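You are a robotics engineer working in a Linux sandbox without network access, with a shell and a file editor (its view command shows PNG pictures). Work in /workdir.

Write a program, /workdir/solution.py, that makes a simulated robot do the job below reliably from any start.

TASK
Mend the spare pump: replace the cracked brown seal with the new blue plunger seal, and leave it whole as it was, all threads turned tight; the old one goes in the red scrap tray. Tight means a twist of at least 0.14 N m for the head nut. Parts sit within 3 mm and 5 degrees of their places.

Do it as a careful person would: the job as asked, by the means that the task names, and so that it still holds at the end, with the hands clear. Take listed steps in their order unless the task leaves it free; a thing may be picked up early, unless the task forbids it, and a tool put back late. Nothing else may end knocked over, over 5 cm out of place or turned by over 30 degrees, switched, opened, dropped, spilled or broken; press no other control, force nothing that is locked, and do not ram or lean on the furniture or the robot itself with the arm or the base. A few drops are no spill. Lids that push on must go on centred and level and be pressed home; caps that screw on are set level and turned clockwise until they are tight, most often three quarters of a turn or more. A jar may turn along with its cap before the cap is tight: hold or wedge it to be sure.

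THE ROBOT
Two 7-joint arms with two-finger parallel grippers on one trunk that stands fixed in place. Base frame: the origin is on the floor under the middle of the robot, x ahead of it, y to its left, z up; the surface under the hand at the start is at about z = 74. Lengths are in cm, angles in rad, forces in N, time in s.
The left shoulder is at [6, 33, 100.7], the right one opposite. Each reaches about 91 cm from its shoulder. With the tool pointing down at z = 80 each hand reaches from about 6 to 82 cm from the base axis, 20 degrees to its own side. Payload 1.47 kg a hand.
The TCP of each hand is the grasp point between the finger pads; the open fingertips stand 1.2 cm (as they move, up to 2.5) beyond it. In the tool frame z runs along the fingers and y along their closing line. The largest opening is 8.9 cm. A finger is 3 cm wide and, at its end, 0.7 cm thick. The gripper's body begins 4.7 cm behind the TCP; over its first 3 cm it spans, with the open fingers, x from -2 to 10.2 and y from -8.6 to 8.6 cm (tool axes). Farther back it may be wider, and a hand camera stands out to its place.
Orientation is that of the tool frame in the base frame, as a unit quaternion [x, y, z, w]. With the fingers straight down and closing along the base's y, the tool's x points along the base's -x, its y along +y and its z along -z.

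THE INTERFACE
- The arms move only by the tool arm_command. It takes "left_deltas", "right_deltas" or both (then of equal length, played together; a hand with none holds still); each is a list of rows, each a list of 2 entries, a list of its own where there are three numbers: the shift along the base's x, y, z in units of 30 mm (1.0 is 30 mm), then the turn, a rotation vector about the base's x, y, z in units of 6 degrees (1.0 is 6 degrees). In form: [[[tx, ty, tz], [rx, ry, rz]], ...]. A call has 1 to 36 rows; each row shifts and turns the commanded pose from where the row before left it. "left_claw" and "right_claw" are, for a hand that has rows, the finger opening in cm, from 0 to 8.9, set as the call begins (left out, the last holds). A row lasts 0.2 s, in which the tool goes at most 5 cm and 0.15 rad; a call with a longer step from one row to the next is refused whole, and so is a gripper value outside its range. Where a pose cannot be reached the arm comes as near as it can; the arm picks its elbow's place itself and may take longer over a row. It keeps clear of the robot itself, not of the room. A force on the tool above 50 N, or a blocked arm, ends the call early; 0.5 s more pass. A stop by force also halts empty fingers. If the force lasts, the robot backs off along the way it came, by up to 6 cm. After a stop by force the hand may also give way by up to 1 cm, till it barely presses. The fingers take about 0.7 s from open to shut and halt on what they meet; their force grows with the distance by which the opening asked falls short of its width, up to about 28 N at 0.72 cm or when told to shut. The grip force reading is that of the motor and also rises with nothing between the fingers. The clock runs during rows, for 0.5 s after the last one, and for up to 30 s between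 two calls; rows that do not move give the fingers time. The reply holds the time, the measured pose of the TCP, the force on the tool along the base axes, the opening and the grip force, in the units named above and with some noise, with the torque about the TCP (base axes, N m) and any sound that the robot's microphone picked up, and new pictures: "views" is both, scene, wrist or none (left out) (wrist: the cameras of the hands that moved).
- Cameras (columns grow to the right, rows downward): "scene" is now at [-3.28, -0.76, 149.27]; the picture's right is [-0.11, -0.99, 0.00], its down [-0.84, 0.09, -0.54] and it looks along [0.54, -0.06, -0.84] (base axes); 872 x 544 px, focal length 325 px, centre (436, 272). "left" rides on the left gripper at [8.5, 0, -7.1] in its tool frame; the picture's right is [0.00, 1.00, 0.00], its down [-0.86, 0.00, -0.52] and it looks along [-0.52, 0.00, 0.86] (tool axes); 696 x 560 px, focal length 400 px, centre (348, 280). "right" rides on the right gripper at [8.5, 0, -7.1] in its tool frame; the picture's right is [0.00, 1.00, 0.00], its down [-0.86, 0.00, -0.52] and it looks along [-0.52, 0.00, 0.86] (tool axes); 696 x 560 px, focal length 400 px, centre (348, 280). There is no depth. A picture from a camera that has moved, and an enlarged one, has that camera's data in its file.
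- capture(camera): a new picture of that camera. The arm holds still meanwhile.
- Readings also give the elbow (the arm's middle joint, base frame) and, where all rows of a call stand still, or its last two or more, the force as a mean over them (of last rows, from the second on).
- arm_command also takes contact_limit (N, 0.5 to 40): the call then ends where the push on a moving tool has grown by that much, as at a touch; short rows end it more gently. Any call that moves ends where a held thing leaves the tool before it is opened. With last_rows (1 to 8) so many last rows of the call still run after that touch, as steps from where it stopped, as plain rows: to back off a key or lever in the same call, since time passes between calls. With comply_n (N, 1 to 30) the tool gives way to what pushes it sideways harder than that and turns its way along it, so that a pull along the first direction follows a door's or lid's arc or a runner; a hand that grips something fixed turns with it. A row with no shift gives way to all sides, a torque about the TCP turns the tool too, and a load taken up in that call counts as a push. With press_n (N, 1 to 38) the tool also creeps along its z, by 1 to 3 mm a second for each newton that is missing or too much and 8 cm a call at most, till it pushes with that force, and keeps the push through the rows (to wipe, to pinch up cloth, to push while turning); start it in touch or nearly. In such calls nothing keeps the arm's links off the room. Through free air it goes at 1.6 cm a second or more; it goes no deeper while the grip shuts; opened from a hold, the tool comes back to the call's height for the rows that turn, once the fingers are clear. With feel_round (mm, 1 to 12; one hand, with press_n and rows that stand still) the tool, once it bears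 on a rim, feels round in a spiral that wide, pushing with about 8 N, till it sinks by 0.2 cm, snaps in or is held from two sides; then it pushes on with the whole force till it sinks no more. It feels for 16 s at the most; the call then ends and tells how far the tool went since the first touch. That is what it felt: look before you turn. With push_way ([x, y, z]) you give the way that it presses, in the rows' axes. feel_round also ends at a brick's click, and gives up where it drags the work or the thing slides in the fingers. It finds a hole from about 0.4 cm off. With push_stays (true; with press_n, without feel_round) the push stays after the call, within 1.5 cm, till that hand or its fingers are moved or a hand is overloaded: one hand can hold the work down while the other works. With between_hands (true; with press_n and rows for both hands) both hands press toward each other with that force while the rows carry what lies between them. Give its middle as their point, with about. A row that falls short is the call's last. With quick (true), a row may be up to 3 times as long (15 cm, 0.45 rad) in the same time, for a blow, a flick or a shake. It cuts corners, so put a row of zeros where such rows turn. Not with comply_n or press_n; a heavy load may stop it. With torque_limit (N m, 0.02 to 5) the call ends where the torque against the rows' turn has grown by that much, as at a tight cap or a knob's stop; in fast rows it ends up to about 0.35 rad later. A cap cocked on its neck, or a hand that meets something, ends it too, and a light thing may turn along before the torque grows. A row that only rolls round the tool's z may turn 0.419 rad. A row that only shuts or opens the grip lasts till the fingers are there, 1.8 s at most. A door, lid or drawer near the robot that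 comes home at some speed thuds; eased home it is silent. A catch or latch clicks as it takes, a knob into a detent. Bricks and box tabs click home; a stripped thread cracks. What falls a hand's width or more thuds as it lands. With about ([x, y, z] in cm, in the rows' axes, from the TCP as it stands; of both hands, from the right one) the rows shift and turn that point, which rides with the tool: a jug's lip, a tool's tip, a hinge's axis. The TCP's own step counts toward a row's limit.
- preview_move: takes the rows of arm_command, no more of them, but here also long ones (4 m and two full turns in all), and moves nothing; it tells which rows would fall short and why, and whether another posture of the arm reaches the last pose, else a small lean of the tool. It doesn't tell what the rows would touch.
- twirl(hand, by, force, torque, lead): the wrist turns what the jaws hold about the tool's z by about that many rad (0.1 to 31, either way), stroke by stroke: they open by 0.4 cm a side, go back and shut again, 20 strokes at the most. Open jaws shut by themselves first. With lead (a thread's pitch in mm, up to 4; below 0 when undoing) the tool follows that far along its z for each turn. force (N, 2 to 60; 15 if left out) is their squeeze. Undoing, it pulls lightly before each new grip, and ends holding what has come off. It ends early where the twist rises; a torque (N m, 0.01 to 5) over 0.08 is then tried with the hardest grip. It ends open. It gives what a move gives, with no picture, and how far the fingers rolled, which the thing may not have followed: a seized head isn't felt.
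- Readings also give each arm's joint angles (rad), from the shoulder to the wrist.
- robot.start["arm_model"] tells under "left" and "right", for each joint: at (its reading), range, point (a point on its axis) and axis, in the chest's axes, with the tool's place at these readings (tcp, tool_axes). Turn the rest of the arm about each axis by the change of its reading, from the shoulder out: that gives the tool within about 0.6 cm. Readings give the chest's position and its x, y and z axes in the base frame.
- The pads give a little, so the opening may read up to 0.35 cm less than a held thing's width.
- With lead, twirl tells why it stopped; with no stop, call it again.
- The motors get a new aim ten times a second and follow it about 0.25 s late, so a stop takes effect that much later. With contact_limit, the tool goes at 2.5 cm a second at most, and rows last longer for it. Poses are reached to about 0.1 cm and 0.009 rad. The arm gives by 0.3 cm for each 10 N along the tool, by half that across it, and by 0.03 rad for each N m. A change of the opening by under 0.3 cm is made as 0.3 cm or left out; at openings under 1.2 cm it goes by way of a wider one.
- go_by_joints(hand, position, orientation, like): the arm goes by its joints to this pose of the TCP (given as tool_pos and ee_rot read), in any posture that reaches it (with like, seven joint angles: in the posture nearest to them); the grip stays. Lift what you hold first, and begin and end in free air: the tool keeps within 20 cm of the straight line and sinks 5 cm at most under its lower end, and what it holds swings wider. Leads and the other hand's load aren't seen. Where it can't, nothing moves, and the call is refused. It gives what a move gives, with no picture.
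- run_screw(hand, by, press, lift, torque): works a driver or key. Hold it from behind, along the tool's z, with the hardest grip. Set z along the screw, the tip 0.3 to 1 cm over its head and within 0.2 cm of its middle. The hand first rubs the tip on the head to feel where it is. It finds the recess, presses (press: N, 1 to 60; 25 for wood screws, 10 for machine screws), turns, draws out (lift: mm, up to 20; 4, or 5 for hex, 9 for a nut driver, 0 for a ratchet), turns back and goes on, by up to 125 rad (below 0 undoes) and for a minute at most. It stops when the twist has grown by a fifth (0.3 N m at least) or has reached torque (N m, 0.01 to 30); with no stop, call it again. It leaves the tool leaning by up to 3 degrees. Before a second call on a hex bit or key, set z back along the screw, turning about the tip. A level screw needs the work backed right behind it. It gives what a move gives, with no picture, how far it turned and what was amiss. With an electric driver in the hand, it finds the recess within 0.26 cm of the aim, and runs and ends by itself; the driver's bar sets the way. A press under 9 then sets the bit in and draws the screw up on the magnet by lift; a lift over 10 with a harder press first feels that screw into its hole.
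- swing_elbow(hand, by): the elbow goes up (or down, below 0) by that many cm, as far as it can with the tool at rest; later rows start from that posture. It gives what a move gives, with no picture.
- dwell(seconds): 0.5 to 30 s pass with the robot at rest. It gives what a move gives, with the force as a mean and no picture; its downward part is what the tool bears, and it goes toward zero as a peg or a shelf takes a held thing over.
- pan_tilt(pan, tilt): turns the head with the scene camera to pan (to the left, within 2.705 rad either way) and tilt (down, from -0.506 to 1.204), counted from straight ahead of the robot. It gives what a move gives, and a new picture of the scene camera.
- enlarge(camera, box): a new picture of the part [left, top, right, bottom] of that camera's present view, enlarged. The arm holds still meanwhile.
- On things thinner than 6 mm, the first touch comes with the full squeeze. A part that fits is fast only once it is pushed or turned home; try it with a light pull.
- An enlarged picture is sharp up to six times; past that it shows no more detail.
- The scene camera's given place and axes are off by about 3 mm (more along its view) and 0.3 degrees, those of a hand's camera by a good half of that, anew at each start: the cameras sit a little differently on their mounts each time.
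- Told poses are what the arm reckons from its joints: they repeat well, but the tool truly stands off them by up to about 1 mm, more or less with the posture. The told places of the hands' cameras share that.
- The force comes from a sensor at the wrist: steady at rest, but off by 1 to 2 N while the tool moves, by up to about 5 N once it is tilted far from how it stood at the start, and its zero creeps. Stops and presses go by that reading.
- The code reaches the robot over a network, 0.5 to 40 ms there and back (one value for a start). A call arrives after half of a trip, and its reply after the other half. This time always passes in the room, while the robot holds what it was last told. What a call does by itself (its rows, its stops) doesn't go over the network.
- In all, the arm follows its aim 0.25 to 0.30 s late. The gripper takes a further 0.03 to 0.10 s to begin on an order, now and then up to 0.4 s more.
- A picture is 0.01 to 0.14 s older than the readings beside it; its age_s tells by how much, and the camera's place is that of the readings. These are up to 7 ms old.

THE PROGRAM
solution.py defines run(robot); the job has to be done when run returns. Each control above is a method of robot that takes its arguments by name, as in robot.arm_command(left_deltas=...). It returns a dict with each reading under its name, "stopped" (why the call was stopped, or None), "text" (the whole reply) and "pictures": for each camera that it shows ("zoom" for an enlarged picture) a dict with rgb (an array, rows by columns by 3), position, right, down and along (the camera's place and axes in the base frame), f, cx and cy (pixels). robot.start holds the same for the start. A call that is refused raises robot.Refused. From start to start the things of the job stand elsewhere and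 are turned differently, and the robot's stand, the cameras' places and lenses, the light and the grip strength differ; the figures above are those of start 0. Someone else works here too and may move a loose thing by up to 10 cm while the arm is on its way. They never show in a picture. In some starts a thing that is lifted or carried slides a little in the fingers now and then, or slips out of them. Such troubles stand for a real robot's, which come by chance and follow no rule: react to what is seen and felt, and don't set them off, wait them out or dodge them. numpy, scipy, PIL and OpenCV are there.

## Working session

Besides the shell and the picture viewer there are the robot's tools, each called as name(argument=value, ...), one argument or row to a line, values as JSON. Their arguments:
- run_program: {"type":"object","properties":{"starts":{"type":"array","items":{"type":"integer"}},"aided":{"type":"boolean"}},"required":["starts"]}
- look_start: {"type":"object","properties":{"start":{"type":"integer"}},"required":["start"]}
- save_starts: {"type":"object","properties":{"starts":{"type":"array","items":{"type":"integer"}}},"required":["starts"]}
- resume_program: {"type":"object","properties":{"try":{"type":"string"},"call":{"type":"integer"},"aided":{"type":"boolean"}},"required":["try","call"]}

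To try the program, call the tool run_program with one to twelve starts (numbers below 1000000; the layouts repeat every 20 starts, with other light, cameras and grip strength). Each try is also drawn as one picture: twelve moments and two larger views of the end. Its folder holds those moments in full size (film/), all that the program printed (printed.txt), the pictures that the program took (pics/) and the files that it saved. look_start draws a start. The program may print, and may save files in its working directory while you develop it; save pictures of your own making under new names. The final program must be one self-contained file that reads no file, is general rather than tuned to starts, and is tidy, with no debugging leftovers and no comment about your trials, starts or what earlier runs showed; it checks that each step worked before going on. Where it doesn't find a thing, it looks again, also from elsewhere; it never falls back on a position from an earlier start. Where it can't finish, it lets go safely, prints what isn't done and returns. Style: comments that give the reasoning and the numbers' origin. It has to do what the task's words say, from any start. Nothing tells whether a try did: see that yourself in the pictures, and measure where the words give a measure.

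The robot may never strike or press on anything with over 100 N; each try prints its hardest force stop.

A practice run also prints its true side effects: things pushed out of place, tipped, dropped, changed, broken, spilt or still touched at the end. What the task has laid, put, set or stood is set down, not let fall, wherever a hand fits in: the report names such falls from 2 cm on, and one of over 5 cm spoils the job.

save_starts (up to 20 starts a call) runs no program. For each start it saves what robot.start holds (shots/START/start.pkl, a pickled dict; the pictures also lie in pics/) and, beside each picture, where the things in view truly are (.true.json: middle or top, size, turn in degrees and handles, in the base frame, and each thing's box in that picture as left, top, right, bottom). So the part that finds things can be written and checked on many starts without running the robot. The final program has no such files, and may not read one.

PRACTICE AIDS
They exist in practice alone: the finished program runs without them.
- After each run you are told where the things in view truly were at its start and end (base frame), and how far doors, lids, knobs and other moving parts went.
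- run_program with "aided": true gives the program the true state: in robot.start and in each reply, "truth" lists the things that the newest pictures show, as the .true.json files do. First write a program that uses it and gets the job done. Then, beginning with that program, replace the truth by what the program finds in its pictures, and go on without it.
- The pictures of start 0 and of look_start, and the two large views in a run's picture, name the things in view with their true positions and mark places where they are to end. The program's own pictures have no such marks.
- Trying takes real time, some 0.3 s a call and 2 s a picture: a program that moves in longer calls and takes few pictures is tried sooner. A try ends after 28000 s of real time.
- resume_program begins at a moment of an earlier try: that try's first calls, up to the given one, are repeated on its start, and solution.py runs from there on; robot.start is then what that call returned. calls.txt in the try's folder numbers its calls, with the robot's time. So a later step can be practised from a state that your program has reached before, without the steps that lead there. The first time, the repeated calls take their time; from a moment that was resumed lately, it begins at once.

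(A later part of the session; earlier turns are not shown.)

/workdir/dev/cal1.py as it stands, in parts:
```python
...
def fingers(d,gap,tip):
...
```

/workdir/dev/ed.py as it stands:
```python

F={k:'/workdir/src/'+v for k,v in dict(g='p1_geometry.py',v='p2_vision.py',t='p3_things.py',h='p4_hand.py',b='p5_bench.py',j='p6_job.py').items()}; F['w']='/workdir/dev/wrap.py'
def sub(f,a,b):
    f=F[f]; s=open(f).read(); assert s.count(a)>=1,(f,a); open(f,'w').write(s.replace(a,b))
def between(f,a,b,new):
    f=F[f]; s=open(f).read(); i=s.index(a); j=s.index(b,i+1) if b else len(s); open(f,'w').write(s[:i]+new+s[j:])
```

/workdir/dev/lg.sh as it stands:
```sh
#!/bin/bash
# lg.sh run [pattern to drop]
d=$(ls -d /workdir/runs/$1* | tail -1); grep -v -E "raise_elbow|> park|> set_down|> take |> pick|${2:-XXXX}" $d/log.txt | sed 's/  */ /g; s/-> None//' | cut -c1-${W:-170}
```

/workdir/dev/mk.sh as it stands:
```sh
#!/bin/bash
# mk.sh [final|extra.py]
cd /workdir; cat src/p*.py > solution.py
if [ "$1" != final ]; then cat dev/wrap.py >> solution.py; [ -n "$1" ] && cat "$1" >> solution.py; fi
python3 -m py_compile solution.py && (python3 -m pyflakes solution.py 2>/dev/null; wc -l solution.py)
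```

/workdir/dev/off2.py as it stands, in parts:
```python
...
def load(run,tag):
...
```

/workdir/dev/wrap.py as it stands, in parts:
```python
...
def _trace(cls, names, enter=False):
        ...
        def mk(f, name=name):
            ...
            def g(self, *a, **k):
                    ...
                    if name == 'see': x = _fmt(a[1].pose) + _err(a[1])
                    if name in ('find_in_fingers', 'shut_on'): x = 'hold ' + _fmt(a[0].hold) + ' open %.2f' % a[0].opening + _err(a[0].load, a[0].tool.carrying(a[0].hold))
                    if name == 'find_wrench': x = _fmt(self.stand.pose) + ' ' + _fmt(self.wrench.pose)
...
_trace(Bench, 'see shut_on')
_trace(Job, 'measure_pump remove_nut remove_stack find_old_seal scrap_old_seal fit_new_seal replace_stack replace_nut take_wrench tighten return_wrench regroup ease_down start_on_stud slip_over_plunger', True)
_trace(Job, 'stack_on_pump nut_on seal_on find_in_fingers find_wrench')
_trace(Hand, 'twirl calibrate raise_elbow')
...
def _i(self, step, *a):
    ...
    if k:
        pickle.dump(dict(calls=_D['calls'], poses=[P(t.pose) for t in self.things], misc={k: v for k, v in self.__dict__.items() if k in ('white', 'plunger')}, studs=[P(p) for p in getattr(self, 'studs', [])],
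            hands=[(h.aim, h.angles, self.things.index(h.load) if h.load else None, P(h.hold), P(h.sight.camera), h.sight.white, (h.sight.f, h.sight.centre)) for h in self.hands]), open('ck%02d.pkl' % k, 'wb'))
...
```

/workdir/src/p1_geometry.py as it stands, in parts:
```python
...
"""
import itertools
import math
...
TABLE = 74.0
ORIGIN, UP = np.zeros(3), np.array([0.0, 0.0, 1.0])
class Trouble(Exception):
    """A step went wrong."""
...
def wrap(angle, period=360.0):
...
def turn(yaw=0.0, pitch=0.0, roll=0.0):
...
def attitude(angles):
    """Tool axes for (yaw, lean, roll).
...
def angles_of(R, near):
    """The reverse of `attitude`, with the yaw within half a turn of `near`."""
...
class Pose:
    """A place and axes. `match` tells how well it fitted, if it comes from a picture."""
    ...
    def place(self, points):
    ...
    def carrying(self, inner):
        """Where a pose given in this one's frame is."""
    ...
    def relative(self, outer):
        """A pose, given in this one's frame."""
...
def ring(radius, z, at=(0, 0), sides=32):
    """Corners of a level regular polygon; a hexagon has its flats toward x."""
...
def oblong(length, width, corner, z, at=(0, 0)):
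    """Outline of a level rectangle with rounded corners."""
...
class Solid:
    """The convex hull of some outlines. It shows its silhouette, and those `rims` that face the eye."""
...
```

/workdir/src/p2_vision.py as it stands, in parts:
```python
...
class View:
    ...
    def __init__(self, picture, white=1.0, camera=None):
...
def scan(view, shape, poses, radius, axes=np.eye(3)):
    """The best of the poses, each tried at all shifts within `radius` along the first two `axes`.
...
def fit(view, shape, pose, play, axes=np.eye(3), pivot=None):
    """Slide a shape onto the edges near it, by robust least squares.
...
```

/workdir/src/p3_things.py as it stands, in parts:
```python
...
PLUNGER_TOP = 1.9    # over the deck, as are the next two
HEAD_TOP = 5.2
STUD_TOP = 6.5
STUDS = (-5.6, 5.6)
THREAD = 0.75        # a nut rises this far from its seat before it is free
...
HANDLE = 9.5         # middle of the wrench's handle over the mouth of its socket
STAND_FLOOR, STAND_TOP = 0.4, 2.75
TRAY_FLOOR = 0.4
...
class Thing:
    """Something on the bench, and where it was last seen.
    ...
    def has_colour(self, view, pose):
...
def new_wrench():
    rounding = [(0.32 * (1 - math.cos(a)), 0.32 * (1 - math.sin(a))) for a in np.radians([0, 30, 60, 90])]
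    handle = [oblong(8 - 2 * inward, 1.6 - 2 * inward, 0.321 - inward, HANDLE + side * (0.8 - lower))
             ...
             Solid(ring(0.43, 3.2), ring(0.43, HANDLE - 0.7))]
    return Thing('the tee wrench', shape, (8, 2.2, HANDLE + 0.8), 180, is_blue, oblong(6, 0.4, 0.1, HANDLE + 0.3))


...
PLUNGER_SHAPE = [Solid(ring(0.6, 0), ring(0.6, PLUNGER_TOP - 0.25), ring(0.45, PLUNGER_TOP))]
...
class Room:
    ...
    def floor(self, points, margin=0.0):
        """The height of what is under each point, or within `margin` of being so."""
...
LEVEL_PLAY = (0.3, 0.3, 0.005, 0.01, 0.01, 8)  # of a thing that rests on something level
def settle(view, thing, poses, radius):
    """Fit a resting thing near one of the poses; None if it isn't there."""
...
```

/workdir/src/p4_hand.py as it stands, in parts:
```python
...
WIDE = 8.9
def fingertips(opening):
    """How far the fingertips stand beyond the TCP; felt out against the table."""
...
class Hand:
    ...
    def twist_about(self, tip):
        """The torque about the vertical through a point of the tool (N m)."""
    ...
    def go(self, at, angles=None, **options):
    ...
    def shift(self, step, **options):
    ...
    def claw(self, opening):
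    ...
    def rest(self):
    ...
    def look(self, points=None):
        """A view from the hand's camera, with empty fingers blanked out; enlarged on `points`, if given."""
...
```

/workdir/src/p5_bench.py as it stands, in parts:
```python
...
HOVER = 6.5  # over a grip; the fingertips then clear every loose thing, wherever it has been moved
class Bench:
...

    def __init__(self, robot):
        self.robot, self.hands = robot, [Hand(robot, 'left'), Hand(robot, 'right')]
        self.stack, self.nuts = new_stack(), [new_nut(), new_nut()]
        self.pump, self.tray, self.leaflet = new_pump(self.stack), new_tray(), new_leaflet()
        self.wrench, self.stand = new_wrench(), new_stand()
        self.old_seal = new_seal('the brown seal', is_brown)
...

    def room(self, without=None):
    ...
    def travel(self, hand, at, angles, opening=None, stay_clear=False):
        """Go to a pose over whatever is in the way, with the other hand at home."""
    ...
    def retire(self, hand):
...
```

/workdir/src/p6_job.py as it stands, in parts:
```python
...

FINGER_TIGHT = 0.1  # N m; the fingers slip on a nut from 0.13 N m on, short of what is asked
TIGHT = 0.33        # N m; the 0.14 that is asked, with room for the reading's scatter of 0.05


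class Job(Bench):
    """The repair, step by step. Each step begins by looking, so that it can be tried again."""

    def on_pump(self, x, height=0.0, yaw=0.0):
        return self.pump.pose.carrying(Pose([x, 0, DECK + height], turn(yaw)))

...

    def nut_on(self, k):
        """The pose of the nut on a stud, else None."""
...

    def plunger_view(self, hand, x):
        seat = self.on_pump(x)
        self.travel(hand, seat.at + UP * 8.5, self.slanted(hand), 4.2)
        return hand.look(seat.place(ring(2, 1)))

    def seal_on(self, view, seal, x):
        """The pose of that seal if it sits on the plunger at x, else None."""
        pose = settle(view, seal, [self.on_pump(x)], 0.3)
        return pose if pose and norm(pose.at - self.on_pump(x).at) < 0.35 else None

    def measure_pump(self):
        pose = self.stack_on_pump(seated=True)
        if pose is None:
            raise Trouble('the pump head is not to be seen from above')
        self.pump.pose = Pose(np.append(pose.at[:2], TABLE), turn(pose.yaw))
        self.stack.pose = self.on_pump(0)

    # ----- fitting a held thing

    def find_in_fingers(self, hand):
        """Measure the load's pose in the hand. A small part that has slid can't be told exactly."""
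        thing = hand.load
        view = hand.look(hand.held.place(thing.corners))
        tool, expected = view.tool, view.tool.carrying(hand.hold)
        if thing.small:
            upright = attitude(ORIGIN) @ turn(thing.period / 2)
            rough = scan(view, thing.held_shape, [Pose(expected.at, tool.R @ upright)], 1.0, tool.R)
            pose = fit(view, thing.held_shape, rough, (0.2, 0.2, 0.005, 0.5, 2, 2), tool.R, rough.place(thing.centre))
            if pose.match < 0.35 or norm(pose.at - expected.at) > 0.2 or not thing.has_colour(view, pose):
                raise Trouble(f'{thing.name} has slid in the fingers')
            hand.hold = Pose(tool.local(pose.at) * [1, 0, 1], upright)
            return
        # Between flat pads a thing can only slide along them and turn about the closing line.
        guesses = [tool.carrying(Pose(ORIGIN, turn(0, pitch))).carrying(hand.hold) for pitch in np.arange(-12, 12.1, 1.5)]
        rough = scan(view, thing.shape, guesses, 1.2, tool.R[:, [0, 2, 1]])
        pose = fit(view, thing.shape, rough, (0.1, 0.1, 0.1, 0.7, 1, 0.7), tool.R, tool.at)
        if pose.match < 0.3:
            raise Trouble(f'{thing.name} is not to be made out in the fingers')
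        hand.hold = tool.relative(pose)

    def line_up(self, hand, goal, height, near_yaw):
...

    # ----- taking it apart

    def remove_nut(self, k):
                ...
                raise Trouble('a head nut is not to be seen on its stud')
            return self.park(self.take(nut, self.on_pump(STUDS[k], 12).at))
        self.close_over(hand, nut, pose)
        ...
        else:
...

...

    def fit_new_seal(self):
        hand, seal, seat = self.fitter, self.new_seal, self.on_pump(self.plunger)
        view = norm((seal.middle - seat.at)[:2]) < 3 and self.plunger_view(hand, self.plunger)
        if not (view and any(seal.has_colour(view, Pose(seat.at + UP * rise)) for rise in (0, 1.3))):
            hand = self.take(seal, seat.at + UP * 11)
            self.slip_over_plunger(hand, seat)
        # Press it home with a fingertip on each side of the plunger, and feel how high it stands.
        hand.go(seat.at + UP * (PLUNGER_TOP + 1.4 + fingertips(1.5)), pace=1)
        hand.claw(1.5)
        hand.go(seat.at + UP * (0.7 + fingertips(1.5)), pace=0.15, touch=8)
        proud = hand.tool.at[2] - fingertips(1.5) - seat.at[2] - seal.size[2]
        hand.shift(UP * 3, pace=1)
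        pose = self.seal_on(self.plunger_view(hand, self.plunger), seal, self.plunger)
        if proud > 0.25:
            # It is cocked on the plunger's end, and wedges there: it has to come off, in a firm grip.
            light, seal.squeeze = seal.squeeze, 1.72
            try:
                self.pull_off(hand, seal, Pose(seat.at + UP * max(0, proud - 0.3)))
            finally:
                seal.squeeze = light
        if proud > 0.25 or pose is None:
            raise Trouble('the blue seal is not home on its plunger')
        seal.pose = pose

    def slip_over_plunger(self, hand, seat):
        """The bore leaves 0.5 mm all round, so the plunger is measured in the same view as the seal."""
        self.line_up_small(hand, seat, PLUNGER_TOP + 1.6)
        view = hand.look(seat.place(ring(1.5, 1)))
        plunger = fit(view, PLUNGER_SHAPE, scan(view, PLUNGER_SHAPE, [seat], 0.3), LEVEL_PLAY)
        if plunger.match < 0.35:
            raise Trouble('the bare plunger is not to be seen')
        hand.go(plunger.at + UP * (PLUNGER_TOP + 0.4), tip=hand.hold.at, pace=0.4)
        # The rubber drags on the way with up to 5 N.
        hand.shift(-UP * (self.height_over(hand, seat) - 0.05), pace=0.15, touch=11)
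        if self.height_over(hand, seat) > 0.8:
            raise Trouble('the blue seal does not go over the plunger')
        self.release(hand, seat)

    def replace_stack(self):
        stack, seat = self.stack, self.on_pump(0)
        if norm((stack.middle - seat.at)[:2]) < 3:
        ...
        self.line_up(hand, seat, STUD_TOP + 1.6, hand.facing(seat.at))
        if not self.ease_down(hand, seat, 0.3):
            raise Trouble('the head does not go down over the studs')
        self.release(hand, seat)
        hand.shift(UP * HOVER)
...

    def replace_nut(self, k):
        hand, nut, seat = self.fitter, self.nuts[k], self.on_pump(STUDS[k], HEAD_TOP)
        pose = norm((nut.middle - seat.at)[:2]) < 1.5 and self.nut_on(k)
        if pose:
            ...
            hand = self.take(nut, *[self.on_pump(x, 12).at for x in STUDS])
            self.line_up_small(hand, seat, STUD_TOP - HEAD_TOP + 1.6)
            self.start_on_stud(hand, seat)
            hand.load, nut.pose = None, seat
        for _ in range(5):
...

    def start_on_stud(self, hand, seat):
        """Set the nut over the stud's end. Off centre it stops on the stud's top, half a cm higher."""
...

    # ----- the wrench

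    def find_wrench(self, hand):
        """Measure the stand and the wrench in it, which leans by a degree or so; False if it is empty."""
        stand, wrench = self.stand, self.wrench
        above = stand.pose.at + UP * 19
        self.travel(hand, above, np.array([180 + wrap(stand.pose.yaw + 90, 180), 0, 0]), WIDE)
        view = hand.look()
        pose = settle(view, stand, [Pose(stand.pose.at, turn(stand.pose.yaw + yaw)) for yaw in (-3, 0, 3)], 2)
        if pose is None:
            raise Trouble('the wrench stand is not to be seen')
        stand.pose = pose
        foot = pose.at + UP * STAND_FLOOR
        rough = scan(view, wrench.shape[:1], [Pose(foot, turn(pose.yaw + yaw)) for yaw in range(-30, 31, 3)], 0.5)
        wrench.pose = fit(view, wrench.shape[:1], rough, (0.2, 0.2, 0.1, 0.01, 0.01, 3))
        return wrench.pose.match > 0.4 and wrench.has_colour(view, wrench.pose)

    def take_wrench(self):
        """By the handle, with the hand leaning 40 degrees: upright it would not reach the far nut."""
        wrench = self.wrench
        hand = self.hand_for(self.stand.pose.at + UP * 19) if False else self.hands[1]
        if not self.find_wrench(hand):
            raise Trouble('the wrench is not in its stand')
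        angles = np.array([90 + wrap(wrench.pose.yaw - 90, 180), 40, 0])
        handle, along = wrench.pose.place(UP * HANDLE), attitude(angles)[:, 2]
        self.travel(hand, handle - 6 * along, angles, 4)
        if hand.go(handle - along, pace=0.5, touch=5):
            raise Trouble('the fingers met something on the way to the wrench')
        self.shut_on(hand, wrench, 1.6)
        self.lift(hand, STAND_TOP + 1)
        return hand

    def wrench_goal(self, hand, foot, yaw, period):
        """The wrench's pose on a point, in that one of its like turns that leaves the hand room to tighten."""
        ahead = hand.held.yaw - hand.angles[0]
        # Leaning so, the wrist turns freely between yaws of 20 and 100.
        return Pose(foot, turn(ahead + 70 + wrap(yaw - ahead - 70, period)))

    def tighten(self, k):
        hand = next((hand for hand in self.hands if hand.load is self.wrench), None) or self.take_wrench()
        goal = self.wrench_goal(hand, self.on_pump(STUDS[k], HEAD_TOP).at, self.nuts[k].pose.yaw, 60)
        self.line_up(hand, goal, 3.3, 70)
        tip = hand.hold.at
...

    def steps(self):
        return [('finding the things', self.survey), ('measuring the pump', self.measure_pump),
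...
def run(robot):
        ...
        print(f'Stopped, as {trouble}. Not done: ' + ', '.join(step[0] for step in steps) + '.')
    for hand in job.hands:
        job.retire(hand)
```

View /tmp/a.png

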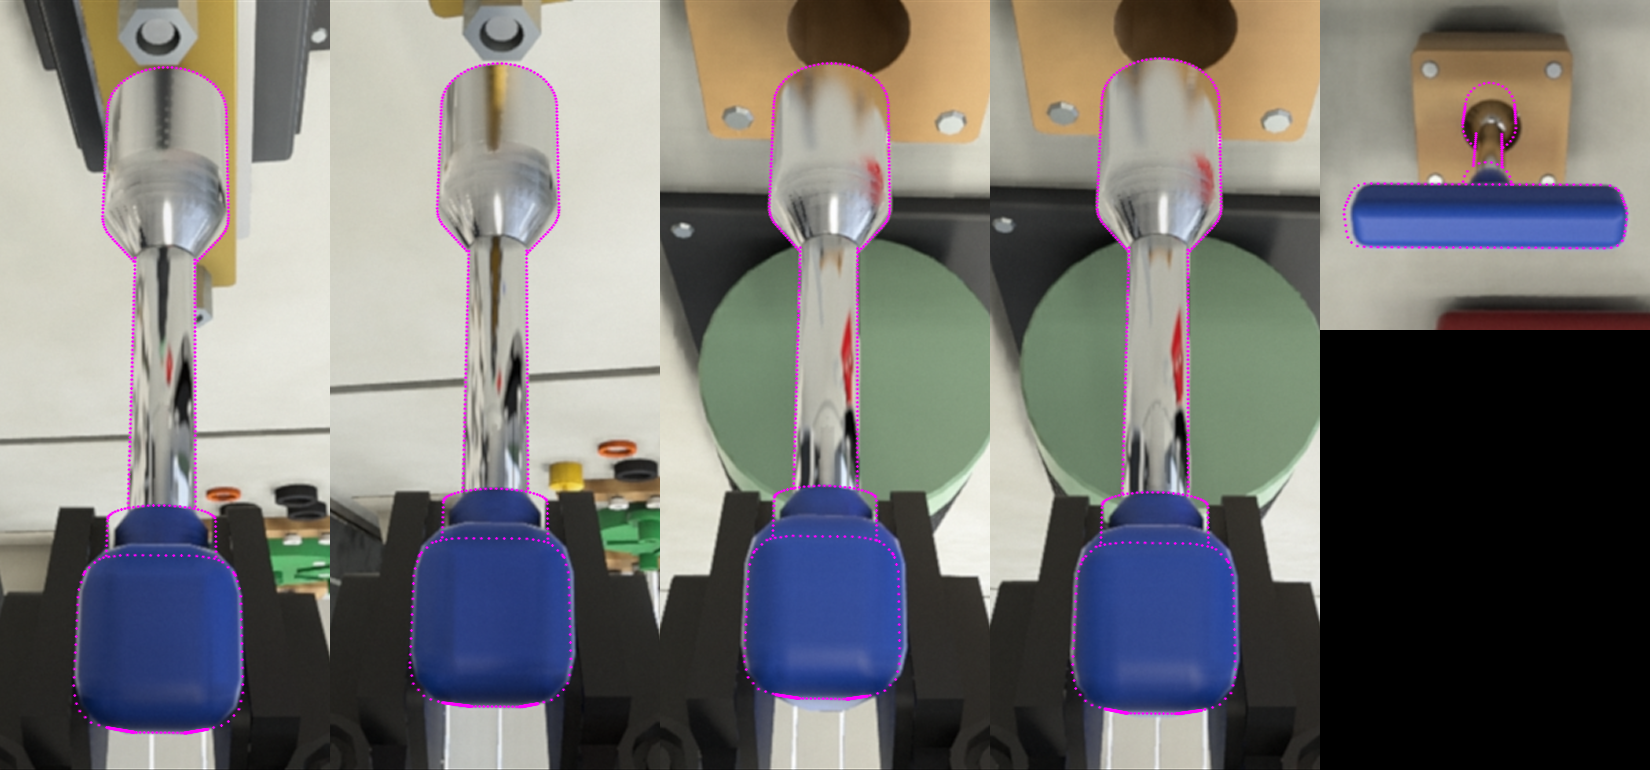

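```bash
cd /workdir && cat > /tmp/e.py <<'E'
exec(open('dev/ed.py').read())
between('t','    rounding = [(0.32','    return Thing(\'the tee wrench\'','''    rounding = [(0.37 * (1 - math.cos(a)), 0.37 * (1 - math.sin(a))) for a in np.radians([0, 30, 60, 90])]
    handle = [oblong(7.87 - 2 * inward, 1.57 - 2 * inward, 0.371 - inward, HANDLE + side * (0.785 - lower))
              for side in (1, -1) for inward, lower in rounding]
    shape = [Solid(*handle), Solid(ring(0.55, HANDLE - 2.1), ring(0.72, HANDLE - 0.7)),
             Solid(ring(0.49, 3), ring(0.49, HANDLE - 2)), Solid(ring(1.07, 0), ring(1.07, 2.2), ring(0.49, 3.05))]
''')
sub('t','STAND_FLOOR, STAND_TOP = 0.4, 2.75','STAND_FLOOR, STAND_TOP = 0.35, 2.75')
between('j','FINGER_TIGHT','class Job','''FINGER_TIGHT = 0.1  # N m; the fingers slip on a nut from 0.13 N m on, short of what is asked
TIGHT = 0.33        # N m; the 0.14 that is asked, with room for the reading's scatter of 0.05
# Where to try again round a hole that was missed. The fits leave 0.8 mm or so all round.
OFFSETS = [*ring(0.1, 0, sides=6), *ring(0.2, 0, sides=12)]


''')
between('j','    def nut_on','    def plunger_view','''    def nut_on(self, k, seated=False):
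        """The pose of the nut on a stud, else None.

        One picture cannot tell height from distance, so either the stud's place is taken as known,
        or else that the nut is seated.
        """
        hand, seat = self.fitter, self.studs[k]
        self.travel(hand, seat.at + UP * 6, self.slanted(hand), 3)
        view, shape = hand.look(seat.place(ring(1.5, 1))), self.nuts[k].shape
        rises = [0] if seated else np.arange(0, 1.4, 0.1)
        guesses = [Pose(seat.at + UP * rise, turn(yaw)) for rise in rises for yaw in range(0, 60, 10)]
        rough = scan(view, shape, guesses, 0.4 if seated else 0.06)
        pose = fit(view, shape, rough, LEVEL_PLAY if seated else (0.03, 0.03, 0.3, 0.01, 0.01, 8))
        return pose if pose.match > 0.45 else None

''')
between('j','    def plunger_view','    # ----- taking it apart','''    def plunger_view(self, hand, x):
        seat = self.on_pump(x)
        self.travel(hand, seat.at + UP * 9, self.slanted(hand), None if hand.load else 4.2)
        return hand.look(seat.place(ring(2, 1)))

    def seal_on(self, view, seal, x):
        """The pose of that seal if it is down on the plunger at x, else None."""
        pose = scan(view, seal.shape, [self.on_pump(x)], 0.25)
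        if pose.match > 0.3 and seal.has_colour(view, pose):
            return fit(view, seal.shape, pose, LEVEL_PLAY)
        return None

    def measure_pump(self):
        pose = self.stack_on_pump(seated=True)
        if pose is None:
            raise Trouble('the pump head is not to be seen from above')
        self.pump.pose = Pose(np.append(pose.at[:2], TABLE), turn(pose.yaw))
        self.stack.pose = self.on_pump(0)
        self.studs = [self.on_pump(x, HEAD_TOP) for x in STUDS]
        for k in (1, 0):
            pose = self.nut_on(k, seated=True)
            if pose is None:
                raise Trouble('a head nut is not to be seen')
            self.studs[k].at[:2] = pose.at[:2]

    # ----- fitting a held thing

    def check_hold(self, hand):
        """Look whether the load has slid in the fingers. Till it has, its pose as taken is the more exact."""
        thing, view = hand.load, hand.look()
        tool, held = hand.tool, hand.held
        if thing.small:
            pose = scan(view, thing.held_shape, [Pose(held.at, tool.R @ attitude(ORIGIN) @ turn(thing.period / 2))], 1, tool.R)
            if pose.match < 0.25 or norm(pose.at - held.at) > 0.28 or not thing.has_colour(view, pose):
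                raise Trouble(f'{thing.name} has slid in the fingers')
            return
        # Between flat pads a thing can only slide along them and turn about the closing line.
        guesses = [tool.carrying(Pose(ORIGIN, turn(0, pitch))).carrying(hand.hold) for pitch in np.arange(-12, 12.1, 1)]
        rough = scan(view, thing.shape, guesses, 1.2, tool.R[:, [0, 2, 1]])
        pose = fit(view, thing.shape, rough, (0.15, 0.02, 0.15, 0.1, 1.5, 0.1), tool.R, tool.at)
        if pose.match < 0.3:
            raise Trouble(f'{thing.name} is not to be made out in the fingers')
        if norm(pose.place(thing.corners) - held.place(thing.corners), axis=1).max() > 0.3:
            hand.hold = tool.relative(pose)

    def over(self, hand, goal, height, near_yaw=None):
        """The TCP and the angles that have the load `height` over its goal."""
        pose = Pose(goal.at + UP * height, goal.R).carrying(hand.hold.relative(Pose(ORIGIN)))
        return pose.at, angles_of(pose.R, hand.angles[0] if near_yaw is None else near_yaw)

    def line_up(self, hand, goal, height, near_yaw):
        self.travel(hand, *self.over(hand, goal, height, near_yaw))
        self.check_hold(hand)

    def line_up_small(self, hand, at, height):
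        """The same for a nut or seal, whose turn is free; returns the goal."""
        angles = self.slanted(hand)
        goal = Pose(at, attitude(angles) @ hand.hold.R)
        self.line_up(hand, goal, height, angles[0])
        return goal

    def height_over(self, hand, goal):
        return hand.held.at[2] - goal.at[2]

    def ease_down(self, hand, goal, rim, on_rim=None):
        """Lower the load to its goal, into a close fit that begins `rim` above that.

        Where it stands on the rim, it is raised and tried a little aside; `on_rim` may first measure
        the miss. Where it rubs farther in, the hand leans on it and gives way to the push from the side.
        """
        offsets = ([ORIGIN] if on_rim else []) + OFFSETS
        hand.go(*self.over(hand, goal, rim + 0.8), pace=0.5, touch=4)
        hand.rest()
        free = hand.force
        for _ in range(len(offsets) + 5):
            hand.shift(-UP * (self.height_over(hand, goal) + 0.25), pace=0.15, touch=4)
            height = self.height_over(hand, goal)
            if height < 0.27:
                return
            if height < rim - 0.3:
                hand.shift(-UP * 0.2)
                # The arm gives 0.015 cm for each N from the side.
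                hand.shift(np.append(np.clip(0.03 * (hand.force - free)[:2], -0.1, 0.1), 0.2))
            elif offsets:
                if on_rim and offsets[0] is ORIGIN:
                    on_rim(height - rim)
                hand.shift(UP * 0.5, pace=0.5)
                hand.go(*self.over(hand, Pose(goal.at + offsets.pop(0), goal.R), self.height_over(hand, goal)))
        raise Trouble(f'{hand.load.name} does not go down into its place')

''')
sub('j','return self.park(self.take(nut, self.on_pump(STUDS[k], 12).at))','return self.park(self.take(nut, self.studs[k].at + UP * HOVER))')
between('j','    def fit_new_seal','    def replace_stack','''    def fit_new_seal(self):
        hand, seal, seat = self.fitter, self.new_seal, self.on_pump(self.plunger)
        if norm((seal.middle - seat.at)[:2]) > 1:
            hand = self.take(seal, seat.at + UP * 11)
            self.slip_over_plunger(hand, seat)
        view = self.plunger_view(hand, self.plunger)
        pose = self.seal_on(view, seal, self.plunger)
        if pose is None:
            cocked = Pose(seat.at + UP * (PLUNGER_TOP - 0.7))
            if not seal.has_colour(view, cocked):
                self.hunt(seal)
                raise Trouble('the blue seal has fallen off its plunger')
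            # Pressed down askew it would only wedge, so it comes off again, in a firmer grip.
            light, seal.squeeze = seal.squeeze, 1.8
            try:
                self.pull_off(hand, seal, cocked)
            finally:
                seal.squeeze = light
            raise Trouble('the blue seal has caught on the end of its plunger')
        # Press it home with a fingertip on each side of the plunger, and feel how high it stands.
        hand.go(pose.at + UP * (PLUNGER_TOP + 0.5 + fingertips(1.5)), pace=1)
        hand.claw(1.5)
        hand.go(pose.at + UP * (0.7 + fingertips(1.5)), pace=0.15, touch=8)
        proud = hand.tool.at[2] - fingertips(1.5) - seat.at[2] - seal.size[2]
        hand.shift(UP * 3, pace=1)
        if proud > 0.25:
            raise Trouble('the blue seal is not home on its plunger')
        seal.pose = pose

    def slip_over_plunger(self, hand, seat):
        """The bore leaves 0.4 mm all round, so the plunger is measured just as the seal was."""
        view = self.plunger_view(hand, self.plunger)
        plunger = fit(view, PLUNGER_SHAPE, scan(view, PLUNGER_SHAPE, [seat], 0.3), LEVEL_PLAY)
        if plunger.match < 0.35:
            raise Trouble('the bare plunger is not to be seen')
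        goal = self.line_up_small(hand, plunger.at, PLUNGER_TOP + 1.6)
        hand.go(*self.over(hand, goal, PLUNGER_TOP + 0.3), pace=0.4)
        # The squeezed bore drags with up to 5 N, and the light grip may slide down the seal. Once it
        # is over the plunger's end that does no harm: let go, it springs round and is loose.
        with contextlib.suppress(Dropped):
            hand.go(*self.over(hand, goal, 0.05), pace=0.15, touch=11)
        self.release(hand, seat)

''')
sub('g','import itertools','import contextlib\nimport itertools')
sub('j','''        if not self.ease_down(hand, seat, 0.3):
            raise Trouble('the head does not go down over the studs')
''','''        self.ease_down(hand, seat, STUD_TOP)
''')
sub('j','self.nuts[k], self.on_pump(STUDS[k], HEAD_TOP)\n        pose = norm','self.nuts[k], self.studs[k]\n        pose = norm')
sub('j','''            self.line_up_small(hand, seat, STUD_TOP - HEAD_TOP + 1.6)
            self.start_on_stud(hand, seat)
''','''            rim = STUD_TOP - HEAD_TOP - THREAD
            self.ease_down(hand, self.line_up_small(hand, seat.at + UP * THREAD, rim + 1.6), rim)
''')
between('j','    def start_on_stud','    # ----- the wrench','')
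between('j','    def find_wrench','    def steps','''    def find_wrench(self, hand):
        """Measure the stand and the wrench in it, which may lean by a degree or two; False if it is empty."""
        stand, wrench = self.stand, self.wrench
        self.travel(hand, stand.pose.at + UP * 19, np.array([180 + wrap(stand.pose.yaw + 90, 180), 0, 0]), WIDE)
        view = hand.look()
        pose = settle(view, stand, [Pose(stand.pose.at, turn(stand.pose.yaw + yaw)) for yaw in (-3, 0, 3)], 2)
        if pose is None:
            raise Trouble('the wrench stand is not to be seen')
        stand.pose = pose
        foot, handle = pose.at + UP * STAND_FLOOR, wrench.shape[:1]
        rough = scan(view, handle, [Pose(foot, turn(pose.yaw + yaw)) for yaw in range(-30, 31, 3)], 0.5)
        seen = fit(view, handle, rough, LEVEL_PLAY)
        lean = Rotation.from_rotvec(np.cross(UP, seen.at - foot) / HANDLE).as_matrix()
        wrench.pose = Pose(foot, lean @ seen.R)
        return seen.match > 0.4 and wrench.has_colour(view, seen)

    def take_wrench(self, hand):
        """By the handle, with the hand leaning 40 degrees: upright it would not reach the far nut."""
        wrench = self.wrench
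        if not self.find_wrench(hand):
            raise Trouble('the wrench is not in its stand')
        angles = np.array([90 + wrap(wrench.pose.yaw - 90, 180), 40, 0])
        along = attitude(angles)[:, 2]
        handle = wrench.pose.place(UP * HANDLE)
        # The jaws set it upright across the closing line, so they go over its foot.
        across = attitude(angles)[:, 1]
        handle -= across * ((handle - wrench.pose.at) @ across)
        self.travel(hand, handle - 6 * along, angles, 4)
        if hand.go(handle - along, pace=0.5, touch=5):
            raise Trouble('the fingers met something on the way to the wrench')
        self.shut_on(hand, wrench, 1.6)
        self.lift(hand, STAND_TOP + 1)

    def find_socket(self, hand, sunk=0.0):
        """The wrench swivels a little between the pads; measure that at its socket.

        `sunk` is by how much the socket has been felt to hang lower than was thought.
        """
        view, socket = hand.look(), self.wrench.shape[2:]
        tool, held = hand.tool, hand.held
        held.at[2] -= sunk
        handle = Pose(held.place(UP * HANDLE), tool.R)
        guesses = [handle.carrying(Pose(ORIGIN, turn(0, pitch))).carrying(handle.relative(held)) for pitch in np.arange(-6, 6, 0.2)]
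        pose = fit(view, socket, scan(view, socket, guesses, 0.1, tool.R[:, [1, 1]] / 2), (0.005, 0.05, 0.005, 0.01, 0.5, 0.01), tool.R, handle.at)
        hand.hold = tool.relative(pose if pose.match > 0.4 else held)

    def dock(self, hand, target, yaw, period, depth, rim):
        """Lower the socket over a nut or into the stand, in a turn that fits and leaves room to tighten."""
        def goal(at, yaw):
            ahead = hand.held.yaw - hand.angles[0]
            # Leaning so, the wrist turns freely between yaws of 20 and 100.
            return Pose(at + UP * depth, turn(ahead + 70 + wrap(yaw - ahead - 70, period)))

        # From a little aside and back, this hand's camera sees the target past the socket.
        rough = goal(target.pose.at, yaw)
        aside = attitude([self.over(hand, rough, 0, 70)[1][0], 0, 0]) @ [1.5, 2.5, 0]
        self.line_up(hand, Pose(rough.at + aside, rough.R), rim + 1.7, 70)
        guesses = [Pose(target.pose.at, turn(target.pose.yaw + step)) for step in range(-12, 13, 6)]
        pose = settle(hand.look(), target, guesses, 0.5)
        if pose is None:
            raise Trouble(f'{target.name} is not to be seen from the wrench')
        self.find_socket(hand)
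        exact = goal(pose.at, yaw + wrap(pose.yaw - target.pose.yaw, 60))
        hand.go(*self.over(hand, exact, rim + 1.7))
        self.ease_down(hand, exact, rim, lambda sunk: self.find_socket(hand, sunk))

    def tighten(self, k):
        hand, nut = self.hands[1], self.nuts[k]
        if hand.load is None:
            self.take_wrench(hand)
        for _ in range(3):
            self.dock(hand, nut, nut.pose.yaw, 60, 0, nut.size[2])
            hand.shift(UP * 0.15)
            tip = hand.hold.at
            free, socket, twist = hand.twist_about(tip), hand.aim + attitude(hand.angles) @ tip, 0
            while twist < TIGHT and hand.angles[0] > 22:
                hand.go(socket, hand.angles - [4, 0, 0], tip=tip)
                twist = hand.twist_about(tip) - free
            nut.pose = Pose(nut.pose.at, turn(hand.held.yaw + 4))
            hand.go(socket, hand.angles + [4, 0, 0], tip=tip)  # within the socket's play, to free it
            self.lift(hand, nut.size[2] + 1.7)
            if twist >= TIGHT:
                return
        raise Trouble('the nut does not get tight')

    def return_wrench(self):
        hand = self.hands[1]
        if hand.load:
            self.dock(hand, self.stand, self.stand.pose.yaw, 180, STAND_FLOOR, STAND_TOP - STAND_FLOOR)
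            self.release(hand, hand.held)
            hand.shift(-5 * attitude(hand.angles)[:, 2], pace=1)
        if not self.find_wrench(hand):
            raise Trouble('the wrench is not back in its stand')

    # ----- all of it

    def regroup(self, trouble):
        """After a mishap: note where a dropped thing fell, and get the hands empty and free of the work."""
        for hand in self.hands:
            thing = hand.load
            if thing and isinstance(trouble, Dropped):
                fallen, hand.load = hand.held, None
                thing.pose = Pose(np.append(fallen.at[:2], self.room(thing).floor(fallen.at)[0]), turn(fallen.yaw))
            elif thing is self.wrench:
                self.return_wrench()
            elif thing:
                self.park(hand)
            elif norm(hand.aim - hand.home[0]) > 1:
                hand.claw(max(hand.opening, 3))
                hand.shift(UP * 3, pace=1)

    def insist(self, step, *arguments):
        trouble = None
        for _ in range(5):
            try:
                if trouble:
                    self.regroup(trouble)
                return step(*arguments)
            except Trouble as latest:
                trouble = latest
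        raise trouble

    def leave(self):
        """Set down whatever is still held, if need be right where it is, and take the hands away."""
        for hand in self.hands:
            with contextlib.suppress(Trouble, self.robot.Refused):
                if hand.load:
                    self.park(hand)
            with contextlib.suppress(Trouble, self.robot.Refused):
                if hand.load:
                    hand.shift(UP * (TABLE - hand.held.at[2]), pace=0.3, touch=5)
                    self.release(hand, hand.held)
                self.retire(hand)

''')
sub('j','''    for hand in job.hands:
        job.retire(hand)
''','''    job.leave()
''')
sub('w',"'find_in_fingers', 'shut_on')","'check_hold', 'shut_on', 'find_socket')")
sub('w','seal_on find_in_fingers find_wrench','seal_on check_hold find_wrench find_socket')
sub('w','ease_down start_on_stud','ease_down dock')
sub('j','''    def on_pump(self''','''    def __init__(self, robot):
        super().__init__(robot)
        self.studs = self.plunger = None  # the nuts' seats, and the old seal's x on the pump

    def on_pump(self''')
sub('w',"for p in getattr(self, 'studs', [])]","for p in self.studs or []]")
E
python3 /tmp/e.py && dev/mk.sh
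```

```text
1565 solution.py
```

run_program(
  starts=[3,8,11,14],
  aided=true,
)

```text
start 3: the program ran to its end; ended at 1125 s after 449 calls; force stops 0; side effects: none; picture: runs/029_start3/film.png
truly, at the start (base frame, cm): blue plunger seal middle [50.8, 8.1, 74.5], turned 165.0 degrees; seal case middle [61.5, 15.0, 83.4], turned -90.0 degrees; brass pump head middle [61.5, 15.0, 86.2], turned -90.0 degrees; head nut middle [61.5, 20.6, 87.8], turned -90.0 degrees; head nut middle [61.5, 9.4, 87.8], turned -90.0 degrees; red scrap tray top [46.0, -21.0, 74.4], turned -90.0 degrees; tee socket wrench middle [62.0, -18.0, 79.5], turned -90.0 degrees; red scrap tray middle [46.0, -21.0, 75.3], turned -90.0 degrees
truly, at the end (base frame, cm): seal case middle [61.4, 15.0, 83.4], turned -90.0 degrees; brass pump head middle [61.4, 15.0, 86.2], turned -90.0 degrees; head nut middle [61.5, 20.6, 87.8], turned 75.0 degrees; head nut middle [61.5, 9.4, 87.8], turned -114.0 degrees; cracked brown seal middle [46.1, -21.0, 74.9], turned -89.0 degrees; red scrap tray top [46.0, -21.0, 74.4], turned -90.0 degrees
The pump is mended.

start 8: the program ran to its end; ended at 1367 s after 680 calls; force stops 0; side effects: none; picture: runs/029_start8/film.png
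truly, at the start (base frame, cm): blue plunger seal middle [60.2, 5.2, 74.5], turned -82.0 degrees; seal case middle [51.5, 0.0, 83.4], turned -90.0 degrees; brass pump head middle [51.5, 0.0, 86.2], turned -90.0 degrees; head nut middle [51.5, 5.6, 87.8], turned -90.0 degrees; head nut middle [51.5, -5.6, 87.8], turned -90.0 degrees; red scrap tray top [32.7, -31.8, 74.4], turned 60.0 degrees; tee socket wrench middle [52.0, -33.0, 79.5], turned -90.0 degrees; red scrap tray middle [32.7, -31.8, 75.3], turned 60.0 degrees
truly, at the end (base frame, cm): seal case middle [51.5, 0.0, 83.4], turned -90.0 degrees; brass pump head middle [51.5, 0.0, 86.2], turned -90.0 degrees; head nut middle [51.5, 5.6, 87.8], turned 70.0 degrees; head nut middle [51.5, -5.6, 87.8], turned -108.0 degrees; cracked brown seal middle [32.7, -31.8, 74.9], turned -88.0 degrees; red scrap tray top [32.7, -31.8, 74.4], turned 60.0 degrees; red scrap tray middle [32.7, -31.8, 75.3], turned 60.0 degrees; tee socket wrench middle [52.0, -33.1, 79.5], turned -90.0 degrees
The pump is mended.

start 11: the program ran to its end; ended at 1545 s after 831 calls; force stops 0; side effects: none; picture: runs/029_start11/film.png
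truly, at the start (base frame, cm): blue plunger seal middle [62.5, -13.5, 74.5], turned -10.0 degrees; seal case middle [46.5, 5.0, 83.4], turned -90.0 degrees; brass pump head middle [46.5, 5.0, 86.2], turned -90.0 degrees; head nut middle [46.5, 10.6, 87.8], turned -90.0 degrees; head nut middle [46.5, -0.6, 87.8], turned -90.0 degrees; red scrap tray top [31.0, -31.0, 74.4], turned -90.0 degrees; tee socket wrench middle [47.0, -28.0, 79.5], turned -90.0 degrees; red scrap tray middle [31.0, -31.0, 75.3], turned -90.0 degrees
truly, at the end (base frame, cm): seal case middle [46.5, 5.0, 83.4], turned -90.0 degrees; brass pump head middle [46.5, 5.0, 86.2], turned -90.0 degrees; head nut middle [46.5, 10.6, 87.8], turned 73.0 degrees; head nut middle [46.5, -0.6, 87.8], turned -110.0 degrees; cracked brown seal middle [31.0, -31.0, 74.9], turned -89.0 degrees; red scrap tray top [31.0, -31.0, 74.4], turned -90.0 degrees; red scrap tray middle [31.0, -31.0, 75.3], turned -90.0 degrees; tee socket wrench middle [34.4, -19.0, 79.1], turned -84.0 degrees
Stopped, as the tee wrench does not go down into its place. Not done: putting the wrench back.

start 14: the program ran to its end; ended at 1073 s after 381 calls; force stops 0; side effects: none; picture: runs/029_start14/film.png
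truly, at the start (base frame, cm): blue plunger seal middle [38.9, -32.3, 74.5], turned -98.0 degrees; seal case middle [46.5, 0.0, 83.4], turned -90.0 degrees; brass pump head middle [46.5, 0.0, 86.2], turned -90.0 degrees; head nut middle [46.5, 5.6, 87.8], turned -90.0 degrees; head nut middle [46.5, -5.6, 87.8], turned -90.0 degrees; red scrap tray top [28.4, -10.2, 74.4], turned 147.0 degrees; tee socket wrench middle [47.0, -33.0, 79.5], turned -90.0 degrees; red scrap tray middle [28.4, -10.2, 75.3], turned 147.0 degrees; pump leaflet middle [70.8, 4.7, 87.3], turned -85.0 degrees
truly, at the end (base frame, cm): seal case middle [46.5, 0.0, 83.4], turned -90.0 degrees; brass pump head middle [46.5, 0.0, 86.2], turned -90.0 degrees; head nut middle [46.5, 5.6, 87.8], turned 72.0 degrees; head nut middle [46.5, -5.6, 87.8], turned -110.0 degrees; cracked brown seal middle [28.5, -10.1, 74.9], turned -89.0 degrees; red scrap tray top [28.4, -10.2, 74.4], turned 147.0 degrees; tee socket wrench middle [47.0, -33.0, 79.5], turned -90.0 degrees
The pump is mended.
```

```bash
cd /workdir; for s in 3 8 11 14; do echo "#### $s"; dev/lg.sh 029_start$s | grep -E "!!|STOP|PREV|SOUND|TOUCH|find_socket|dock" | awk '{k=$2 $3; if ($0 ~ /TOUCH/) {n++; next} if (n) print "   ["n" touches]"; n=0; print}' | cut -c1-130| head -42; done
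```

```text
#### 3
   [7 touches]
 935 > dock R nut 23.28 60 0 1.60
 943 find_socket R  hold P[6.08 0.03 8.29] y180.0 t40.2 m0.57 open 1.61 ERR [ 0.02 -0.03 -0.05] yaw 0 tilt 0
 944 > ease_down R P[61.5 9.29 86.99] y82.8 t0.0 m0.00 1.60 <function Job.dock.<locals>.<lambda> at 0x7fa7d34cb420>
   [1 touches]
 962 > dock R nut 20.45 60 0 1.60
 968 find_socket R  hold P[6.03 0.01 8.33] y180.0 t39.8 m0.58 open 1.61 ERR [ 0.02 -0.01 -0.09] yaw -0 tilt 1
 970 > ease_down R P[61.47 20.45 86.97] y81.2 t0.0 m0.00 1.60 <function Job.dock.<locals>.<lambda> at 0x7fa7d34cb420>
   [1 touches]
 984 > dock R stand 89.84 180 0.35 2.40
 992 find_socket R  hold P[5.94 0.01 8.61] y179.9 t40.7 m0.58 open 1.61 ERR [-0.04 0.22 -0.19] yaw -0 tilt 1
 994 > ease_down R P[ 61.98 -18.15 74.35] y90.2 t0.0 m0.00 2.40 <function Job.dock.<locals>.<lambda> at 0x7fa7d348ca40>
   [1 touches]
 999 find_socket R -0.10  hold P[ 6.23 -0.01 8.21] y179.9 t43.6 m0.58 open 1.61 ERR [-0. 0.04 -0.1 ] yaw 0 tilt 2
   [23 touches]
 1087 !! ease_down Trouble('the tee wrench does not go down into its place')
 1087 > dock R stand 89.84 180 0.35 2.40
 1094 find_socket R  hold P[5.95 0.05 8.57] y179.9 t40.7 m0.68 open 1.61 ERR [ 0.01 0.17 -0.17] yaw -0 tilt 5
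 1095 > ease_down R P[ 61.96 -18.1 74.35] y90.2 t0.0 m0.00 2.40 <function Job.dock.<locals>.<lambda> at 0x7fa7d34d71a0>
   [1 touches]
 1100 find_socket R -0.11  hold P[6.04 0.04 8.35] y179.9 t42.0 m0.63 open 1.61 ERR [ 0. 0.12 -0.1 ] yaw 0 tilt 2
#### 8
   [9 touches]
 961 > dock R nut 8.65 60 0 1.60
 968 find_socket R  hold P[6.18 0.01 8.16] y-180.0 t40.2 m0.70 open 1.60 ERR [ 0.04 -0.05 -0.07] yaw 0 tilt 0
 970 > ease_down R P[51.52 -5.76 87.06] y69.1 t0.0 m0.00 1.60 <function Job.dock.<locals>.<lambda> at 0x7f0110cddc60>
   [1 touches]
 994 > dock R nut 25.07 60 0 1.60
 1001 find_socket R  hold P[ 6.17 -0.05 8.16] y-180.0 t40.2 m0.68 open 1.60 ERR [ 0.1 -0.12 -0.02] yaw -0 tilt 0
 1002 > ease_down R P[51.53 -5.82 87.06] y85.1 t0.0 m0.00 1.60 <function Job.dock.<locals>.<lambda> at 0x7f0110cde660>
   [1 touches]
 1007 find_socket R 0.15  hold P[ 6.03 -0.02 8.47] y-180.0 t38.3 m0.80 open 1.60 ERR [ 0.04 -0.18 0.01] yaw -0 tilt 3
 1036 > dock R nut 25.18 60 0 1.60
 1043 find_socket R  hold P[5.95 0.07 8.95] y180.0 t40.3 m0.73 open 1.60 ERR [ 0.05 0.36 -0.35] yaw -0 tilt 1
 1045 > ease_down R P[51.53 -5.87 87.06] y85.0 t0.0 m0.00 1.60 <function Job.dock.<locals>.<lambda> at 0x7f0110cde660>
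   [24 touches]
 1133 !! ease_down Trouble('the tee wrench does not go down into its place')
 1133 > dock R stand 89.99 180 0.35 2.40
 1142 find_socket R  hold P[5.95 0.01 8.94] y180.0 t40.3 m0.79 open 1.60 ERR [-0.03 0.38 -0.32] yaw -0 tilt 3
 1143 > ease_down R P[ 51.96 -33.16 74.35] y90.2 t0.0 m0.00 2.40 <function Job.dock.<locals>.<lambda> at 0x7f0110d807c0>
   [1 touches]
 1148 find_socket R -0.20  hold P[6.19 0.03 8.47] y180.0 t43.3 m0.59 open 1.60 ERR [-0.06 0.22 -0.1 ] yaw -0 tilt 3
   [19 touches]
 1253 > dock R nut 25.18 60 0 1.60
 1260 find_socket R  hold P[6.17 0.02 8.26] y180.0 t40.2 m0.71 open 1.60 ERR [ 0.06 -0.07 -0.02] yaw 0 tilt 1
 1262 > ease_down R P[51.53 -5.85 87.06] y85.2 t0.0 m0.00 1.60 <function Job.dock.<locals>.<lambda> at 0x7f0110d807c0>
   [1 touches]
 1291 > dock R nut 25.68 60 0 1.60
 1297 find_socket R  hold P[6.12 0.05 8.23] y179.7 t38.1 m0.52 open 1.60 ERR [ 0.04 -0.28 0.02] yaw -0 tilt 1
 1299 > ease_down R P[51.52 -5.86 87.06] y86.3 t0.0 m0.00 1.60 <function Job.dock.<locals>.<lambda> at 0x7f0110d87a60>
   [1 touches]
 1315 > dock R nut 20.66 60 0 1.60
 1321 find_socket R  hold P[6.02 0.02 8.3 ] y179.7 t37.4 m0.50 open 1.60 ERR [ 0.03 -0.29 0.08] yaw -0 tilt 1
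 1322 > ease_down R P[51.62 5.49 86.95] y81.3 t0.0 m0.00 1.60 <function Job.dock.<locals>.<lambda> at 0x7f0110cdda80>
   [1 touches]
 1337 > dock R stand 89.91 180 0.35 2.40
 1345 find_socket R  hold P[6.02 0.01 8.46] y179.7 t38.7 m0.68 open 1.60 ERR [ 0.02 -0.04 -0.08] yaw -0 tilt 1
 1346 > ease_down R P[ 51.97 -33.19 74.34] y90.1 t0.0 m0.00 2.40 <function Job.dock.<locals>.<lambda> at 0x7f0110cdda80>
#### 11
   [7 touches]
 950 > dock R nut 27.51 60 0 1.60
 957 find_socket R  hold P[6. 0.06 8.22] y179.8 t38.5 m0.58 open 1.60 ERR [ 0.03 -0.22 0.02] yaw -0 tilt 1
 958 > ease_down R P[46.55 -0.67 86.99] y87.9 t0.0 m0.00 1.60 <function Job.dock.<locals>.<lambda> at 0x7fafff8d56c0>
   [1 touches]
 976 > dock R nut 19.55 60 0 1.60
 982 find_socket R  hold P[5.95 0.06 8.26] y179.8 t38.1 m0.53 open 1.60 ERR [-0.05 -0.21 0.05] yaw 0 tilt 2
 984 > ease_down R P[46.51 10.54 86.99] y80.3 t0.0 m0.00 1.60 <function Job.dock.<locals>.<lambda> at 0x7fafff855a80>
   [1 touches]
 997 > dock R stand 90.11 180 0.35 2.40
 1006 find_socket R  hold P[5.88 0.01 9.22] y179.9 t40.1 m0.52 open 1.60 ERR [ 0.05 0.46 -0.34] yaw -0 tilt 1
 1008 > ease_down R P[ 47.01 -28.12 74.35] y90.0 t0.0 m0.00 2.40 <function Job.dock.<locals>.<lambda> at 0x7fafff856a20>
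   [1 touches]
 1013 find_socket R -0.22  hold P[ 6.18 -0.02 8.66] y179.9 t43.7 m0.47 open 1.60 ERR [ 0.03 0.25 -0.1 ] yaw -0 tilt 3
   [23 touches]
 1100 !! ease_down Trouble('the tee wrench does not go down into its place')
 1100 > dock R stand 90.11 180 0.35 2.40
 1106 find_socket R  hold P[ 5.9 -0.05 9.4 ] y179.9 t42.8 m0.63 open 1.60 ERR [ 0.06 0.88 -0.42] yaw 0 tilt 7
 1107 > ease_down R P[ 47.02 -28.08 74.35] y90.1 t0.0 m0.00 2.40 <function Job.dock.<locals>.<lambda> at 0x7fafff855d00>
   [2 touches]
 1117 find_socket R -0.29  hold P[6.13 0.01 8.76] y179.9 t46.5 m0.51 open 1.60 ERR [ 0.01 0.6 -0.1 ] yaw -0 tilt 6
   [22 touches]
 1210 !! ease_down Trouble('the tee wrench does not go down into its place')
 1210 > dock R stand 90.11 180 0.35 2.40
 1217 find_socket R  hold P[ 5.92 -0.07 9.37] y179.9 t42.6 m0.65 open 1.60 ERR [ 0.13 0.79 -0.35] yaw 0 tilt 10
 1218 > ease_down R P[ 47.01 -28.13 74.35] y90.0 t0.0 m0.00 2.40 <function Job.dock.<locals>.<lambda> at 0x7fafff8cc4a0>
   [1 touches]
 1223 find_socket R -0.28  hold P[ 6.15 -0.03 8.75] y179.9 t46.2 m0.51 open 1.60 ERR [ 0.06 0.51 -0.1 ] yaw 0 tilt 6
   [23 touches]
 1312 !! ease_down Trouble('the tee wrench does not go down into its place')
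 1312 > dock R stand 90.11 180 0.35 2.40
 1319 find_socket R  hold P[ 5.98 -0.09 9.24] y180.0 t42.5 m0.63 open 1.60 ERR [ 0.12 0.67 -0.36] yaw 0 tilt 9
 1320 > ease_down R P[ 47.01 -28.1 74.35] y90.0 t0.0 m0.00 2.40 <function Job.dock.<locals>.<lambda> at 0x7fafff8cc5e0>
   [1 touches]
 1326 find_socket R -0.23  hold P[ 6.24 -0.04 8.67] y180.0 t46.0 m0.52 open 1.60 ERR [ 0.05 0.39 -0.1 ] yaw -0 tilt 5
   [23 touches]
 1423 !! ease_down Trouble('the tee wrench does not go down into its place')
 1423 > dock R stand 90.11 180 0.35 2.40
 1430 find_socket R  hold P[ 6.01 -0.08 9.16] y-179.9 t42.4 m0.65 open 1.60 ERR [ 0.11 0.64 -0.25] yaw 0 tilt 8
 1431 > ease_down R P[ 47.02 -28.09 74.35] y90.2 t0.0 m0.00 2.40 <function Job.dock.<locals>.<lambda> at 0x7fafff8cc7c0>
   [1 touches]
 1437 find_socket R -0.22  hold P[ 6.24 -0.03 8.64] y-179.9 t45.5 m0.53 open 1.60 ERR [-0.01 0.41 -0.1 ] yaw 0 tilt 5
#### 14
   [8 touches]
 990 > dock R nut 19.69 60 0 1.60
 997 find_socket R  hold P[ 6.21 -0. 8.27] y180.0 t40.0 m0.66 open 1.60 ERR [ 0.05 -0.03 -0.06] yaw -0 tilt 0
 998 > ease_down R P[46.49 -5.71 87. ] y79.2 t0.0 m0.00 1.60 <function Job.dock.<locals>.<lambda> at 0x7ffb32133920>
   [1 touches]
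 1014 > dock R nut 20.28 60 0 1.60
 1020 find_socket R  hold P[6.2 0.01 8.28] y180.0 t39.9 m0.66 open 1.60 ERR [ 0. -0.02 -0.1 ] yaw 0 tilt 0
 1021 > ease_down R P[46.48 5.53 86.97] y81.5 t0.0 m0.00 1.60 <function Job.dock.<locals>.<lambda> at 0x7ffb32133920>
   [1 touches]
 1036 > dock R stand 89.91 180 0.35 2.40
 1045 find_socket R  hold P[ 6.16 -0. 8.47] y-180.0 t40.6 m0.68 open 1.60 ERR [-0.05 0.17 -0.16] yaw -0 tilt 1
 1046 > ease_down R P[ 47. -33.08 74.35] y90.0 t0.0 m0.00 2.40 <function Job.dock.<locals>.<lambda> at 0x7ffb32133920>
   [1 touches]
 1052 find_socket R -0.07  hold P[ 6.2 -0.02 8.35] y-180.0 t41.3 m0.70 open 1.60 ERR [ 0.03 0.11 -0.1 ] yaw -0 tilt 1
```

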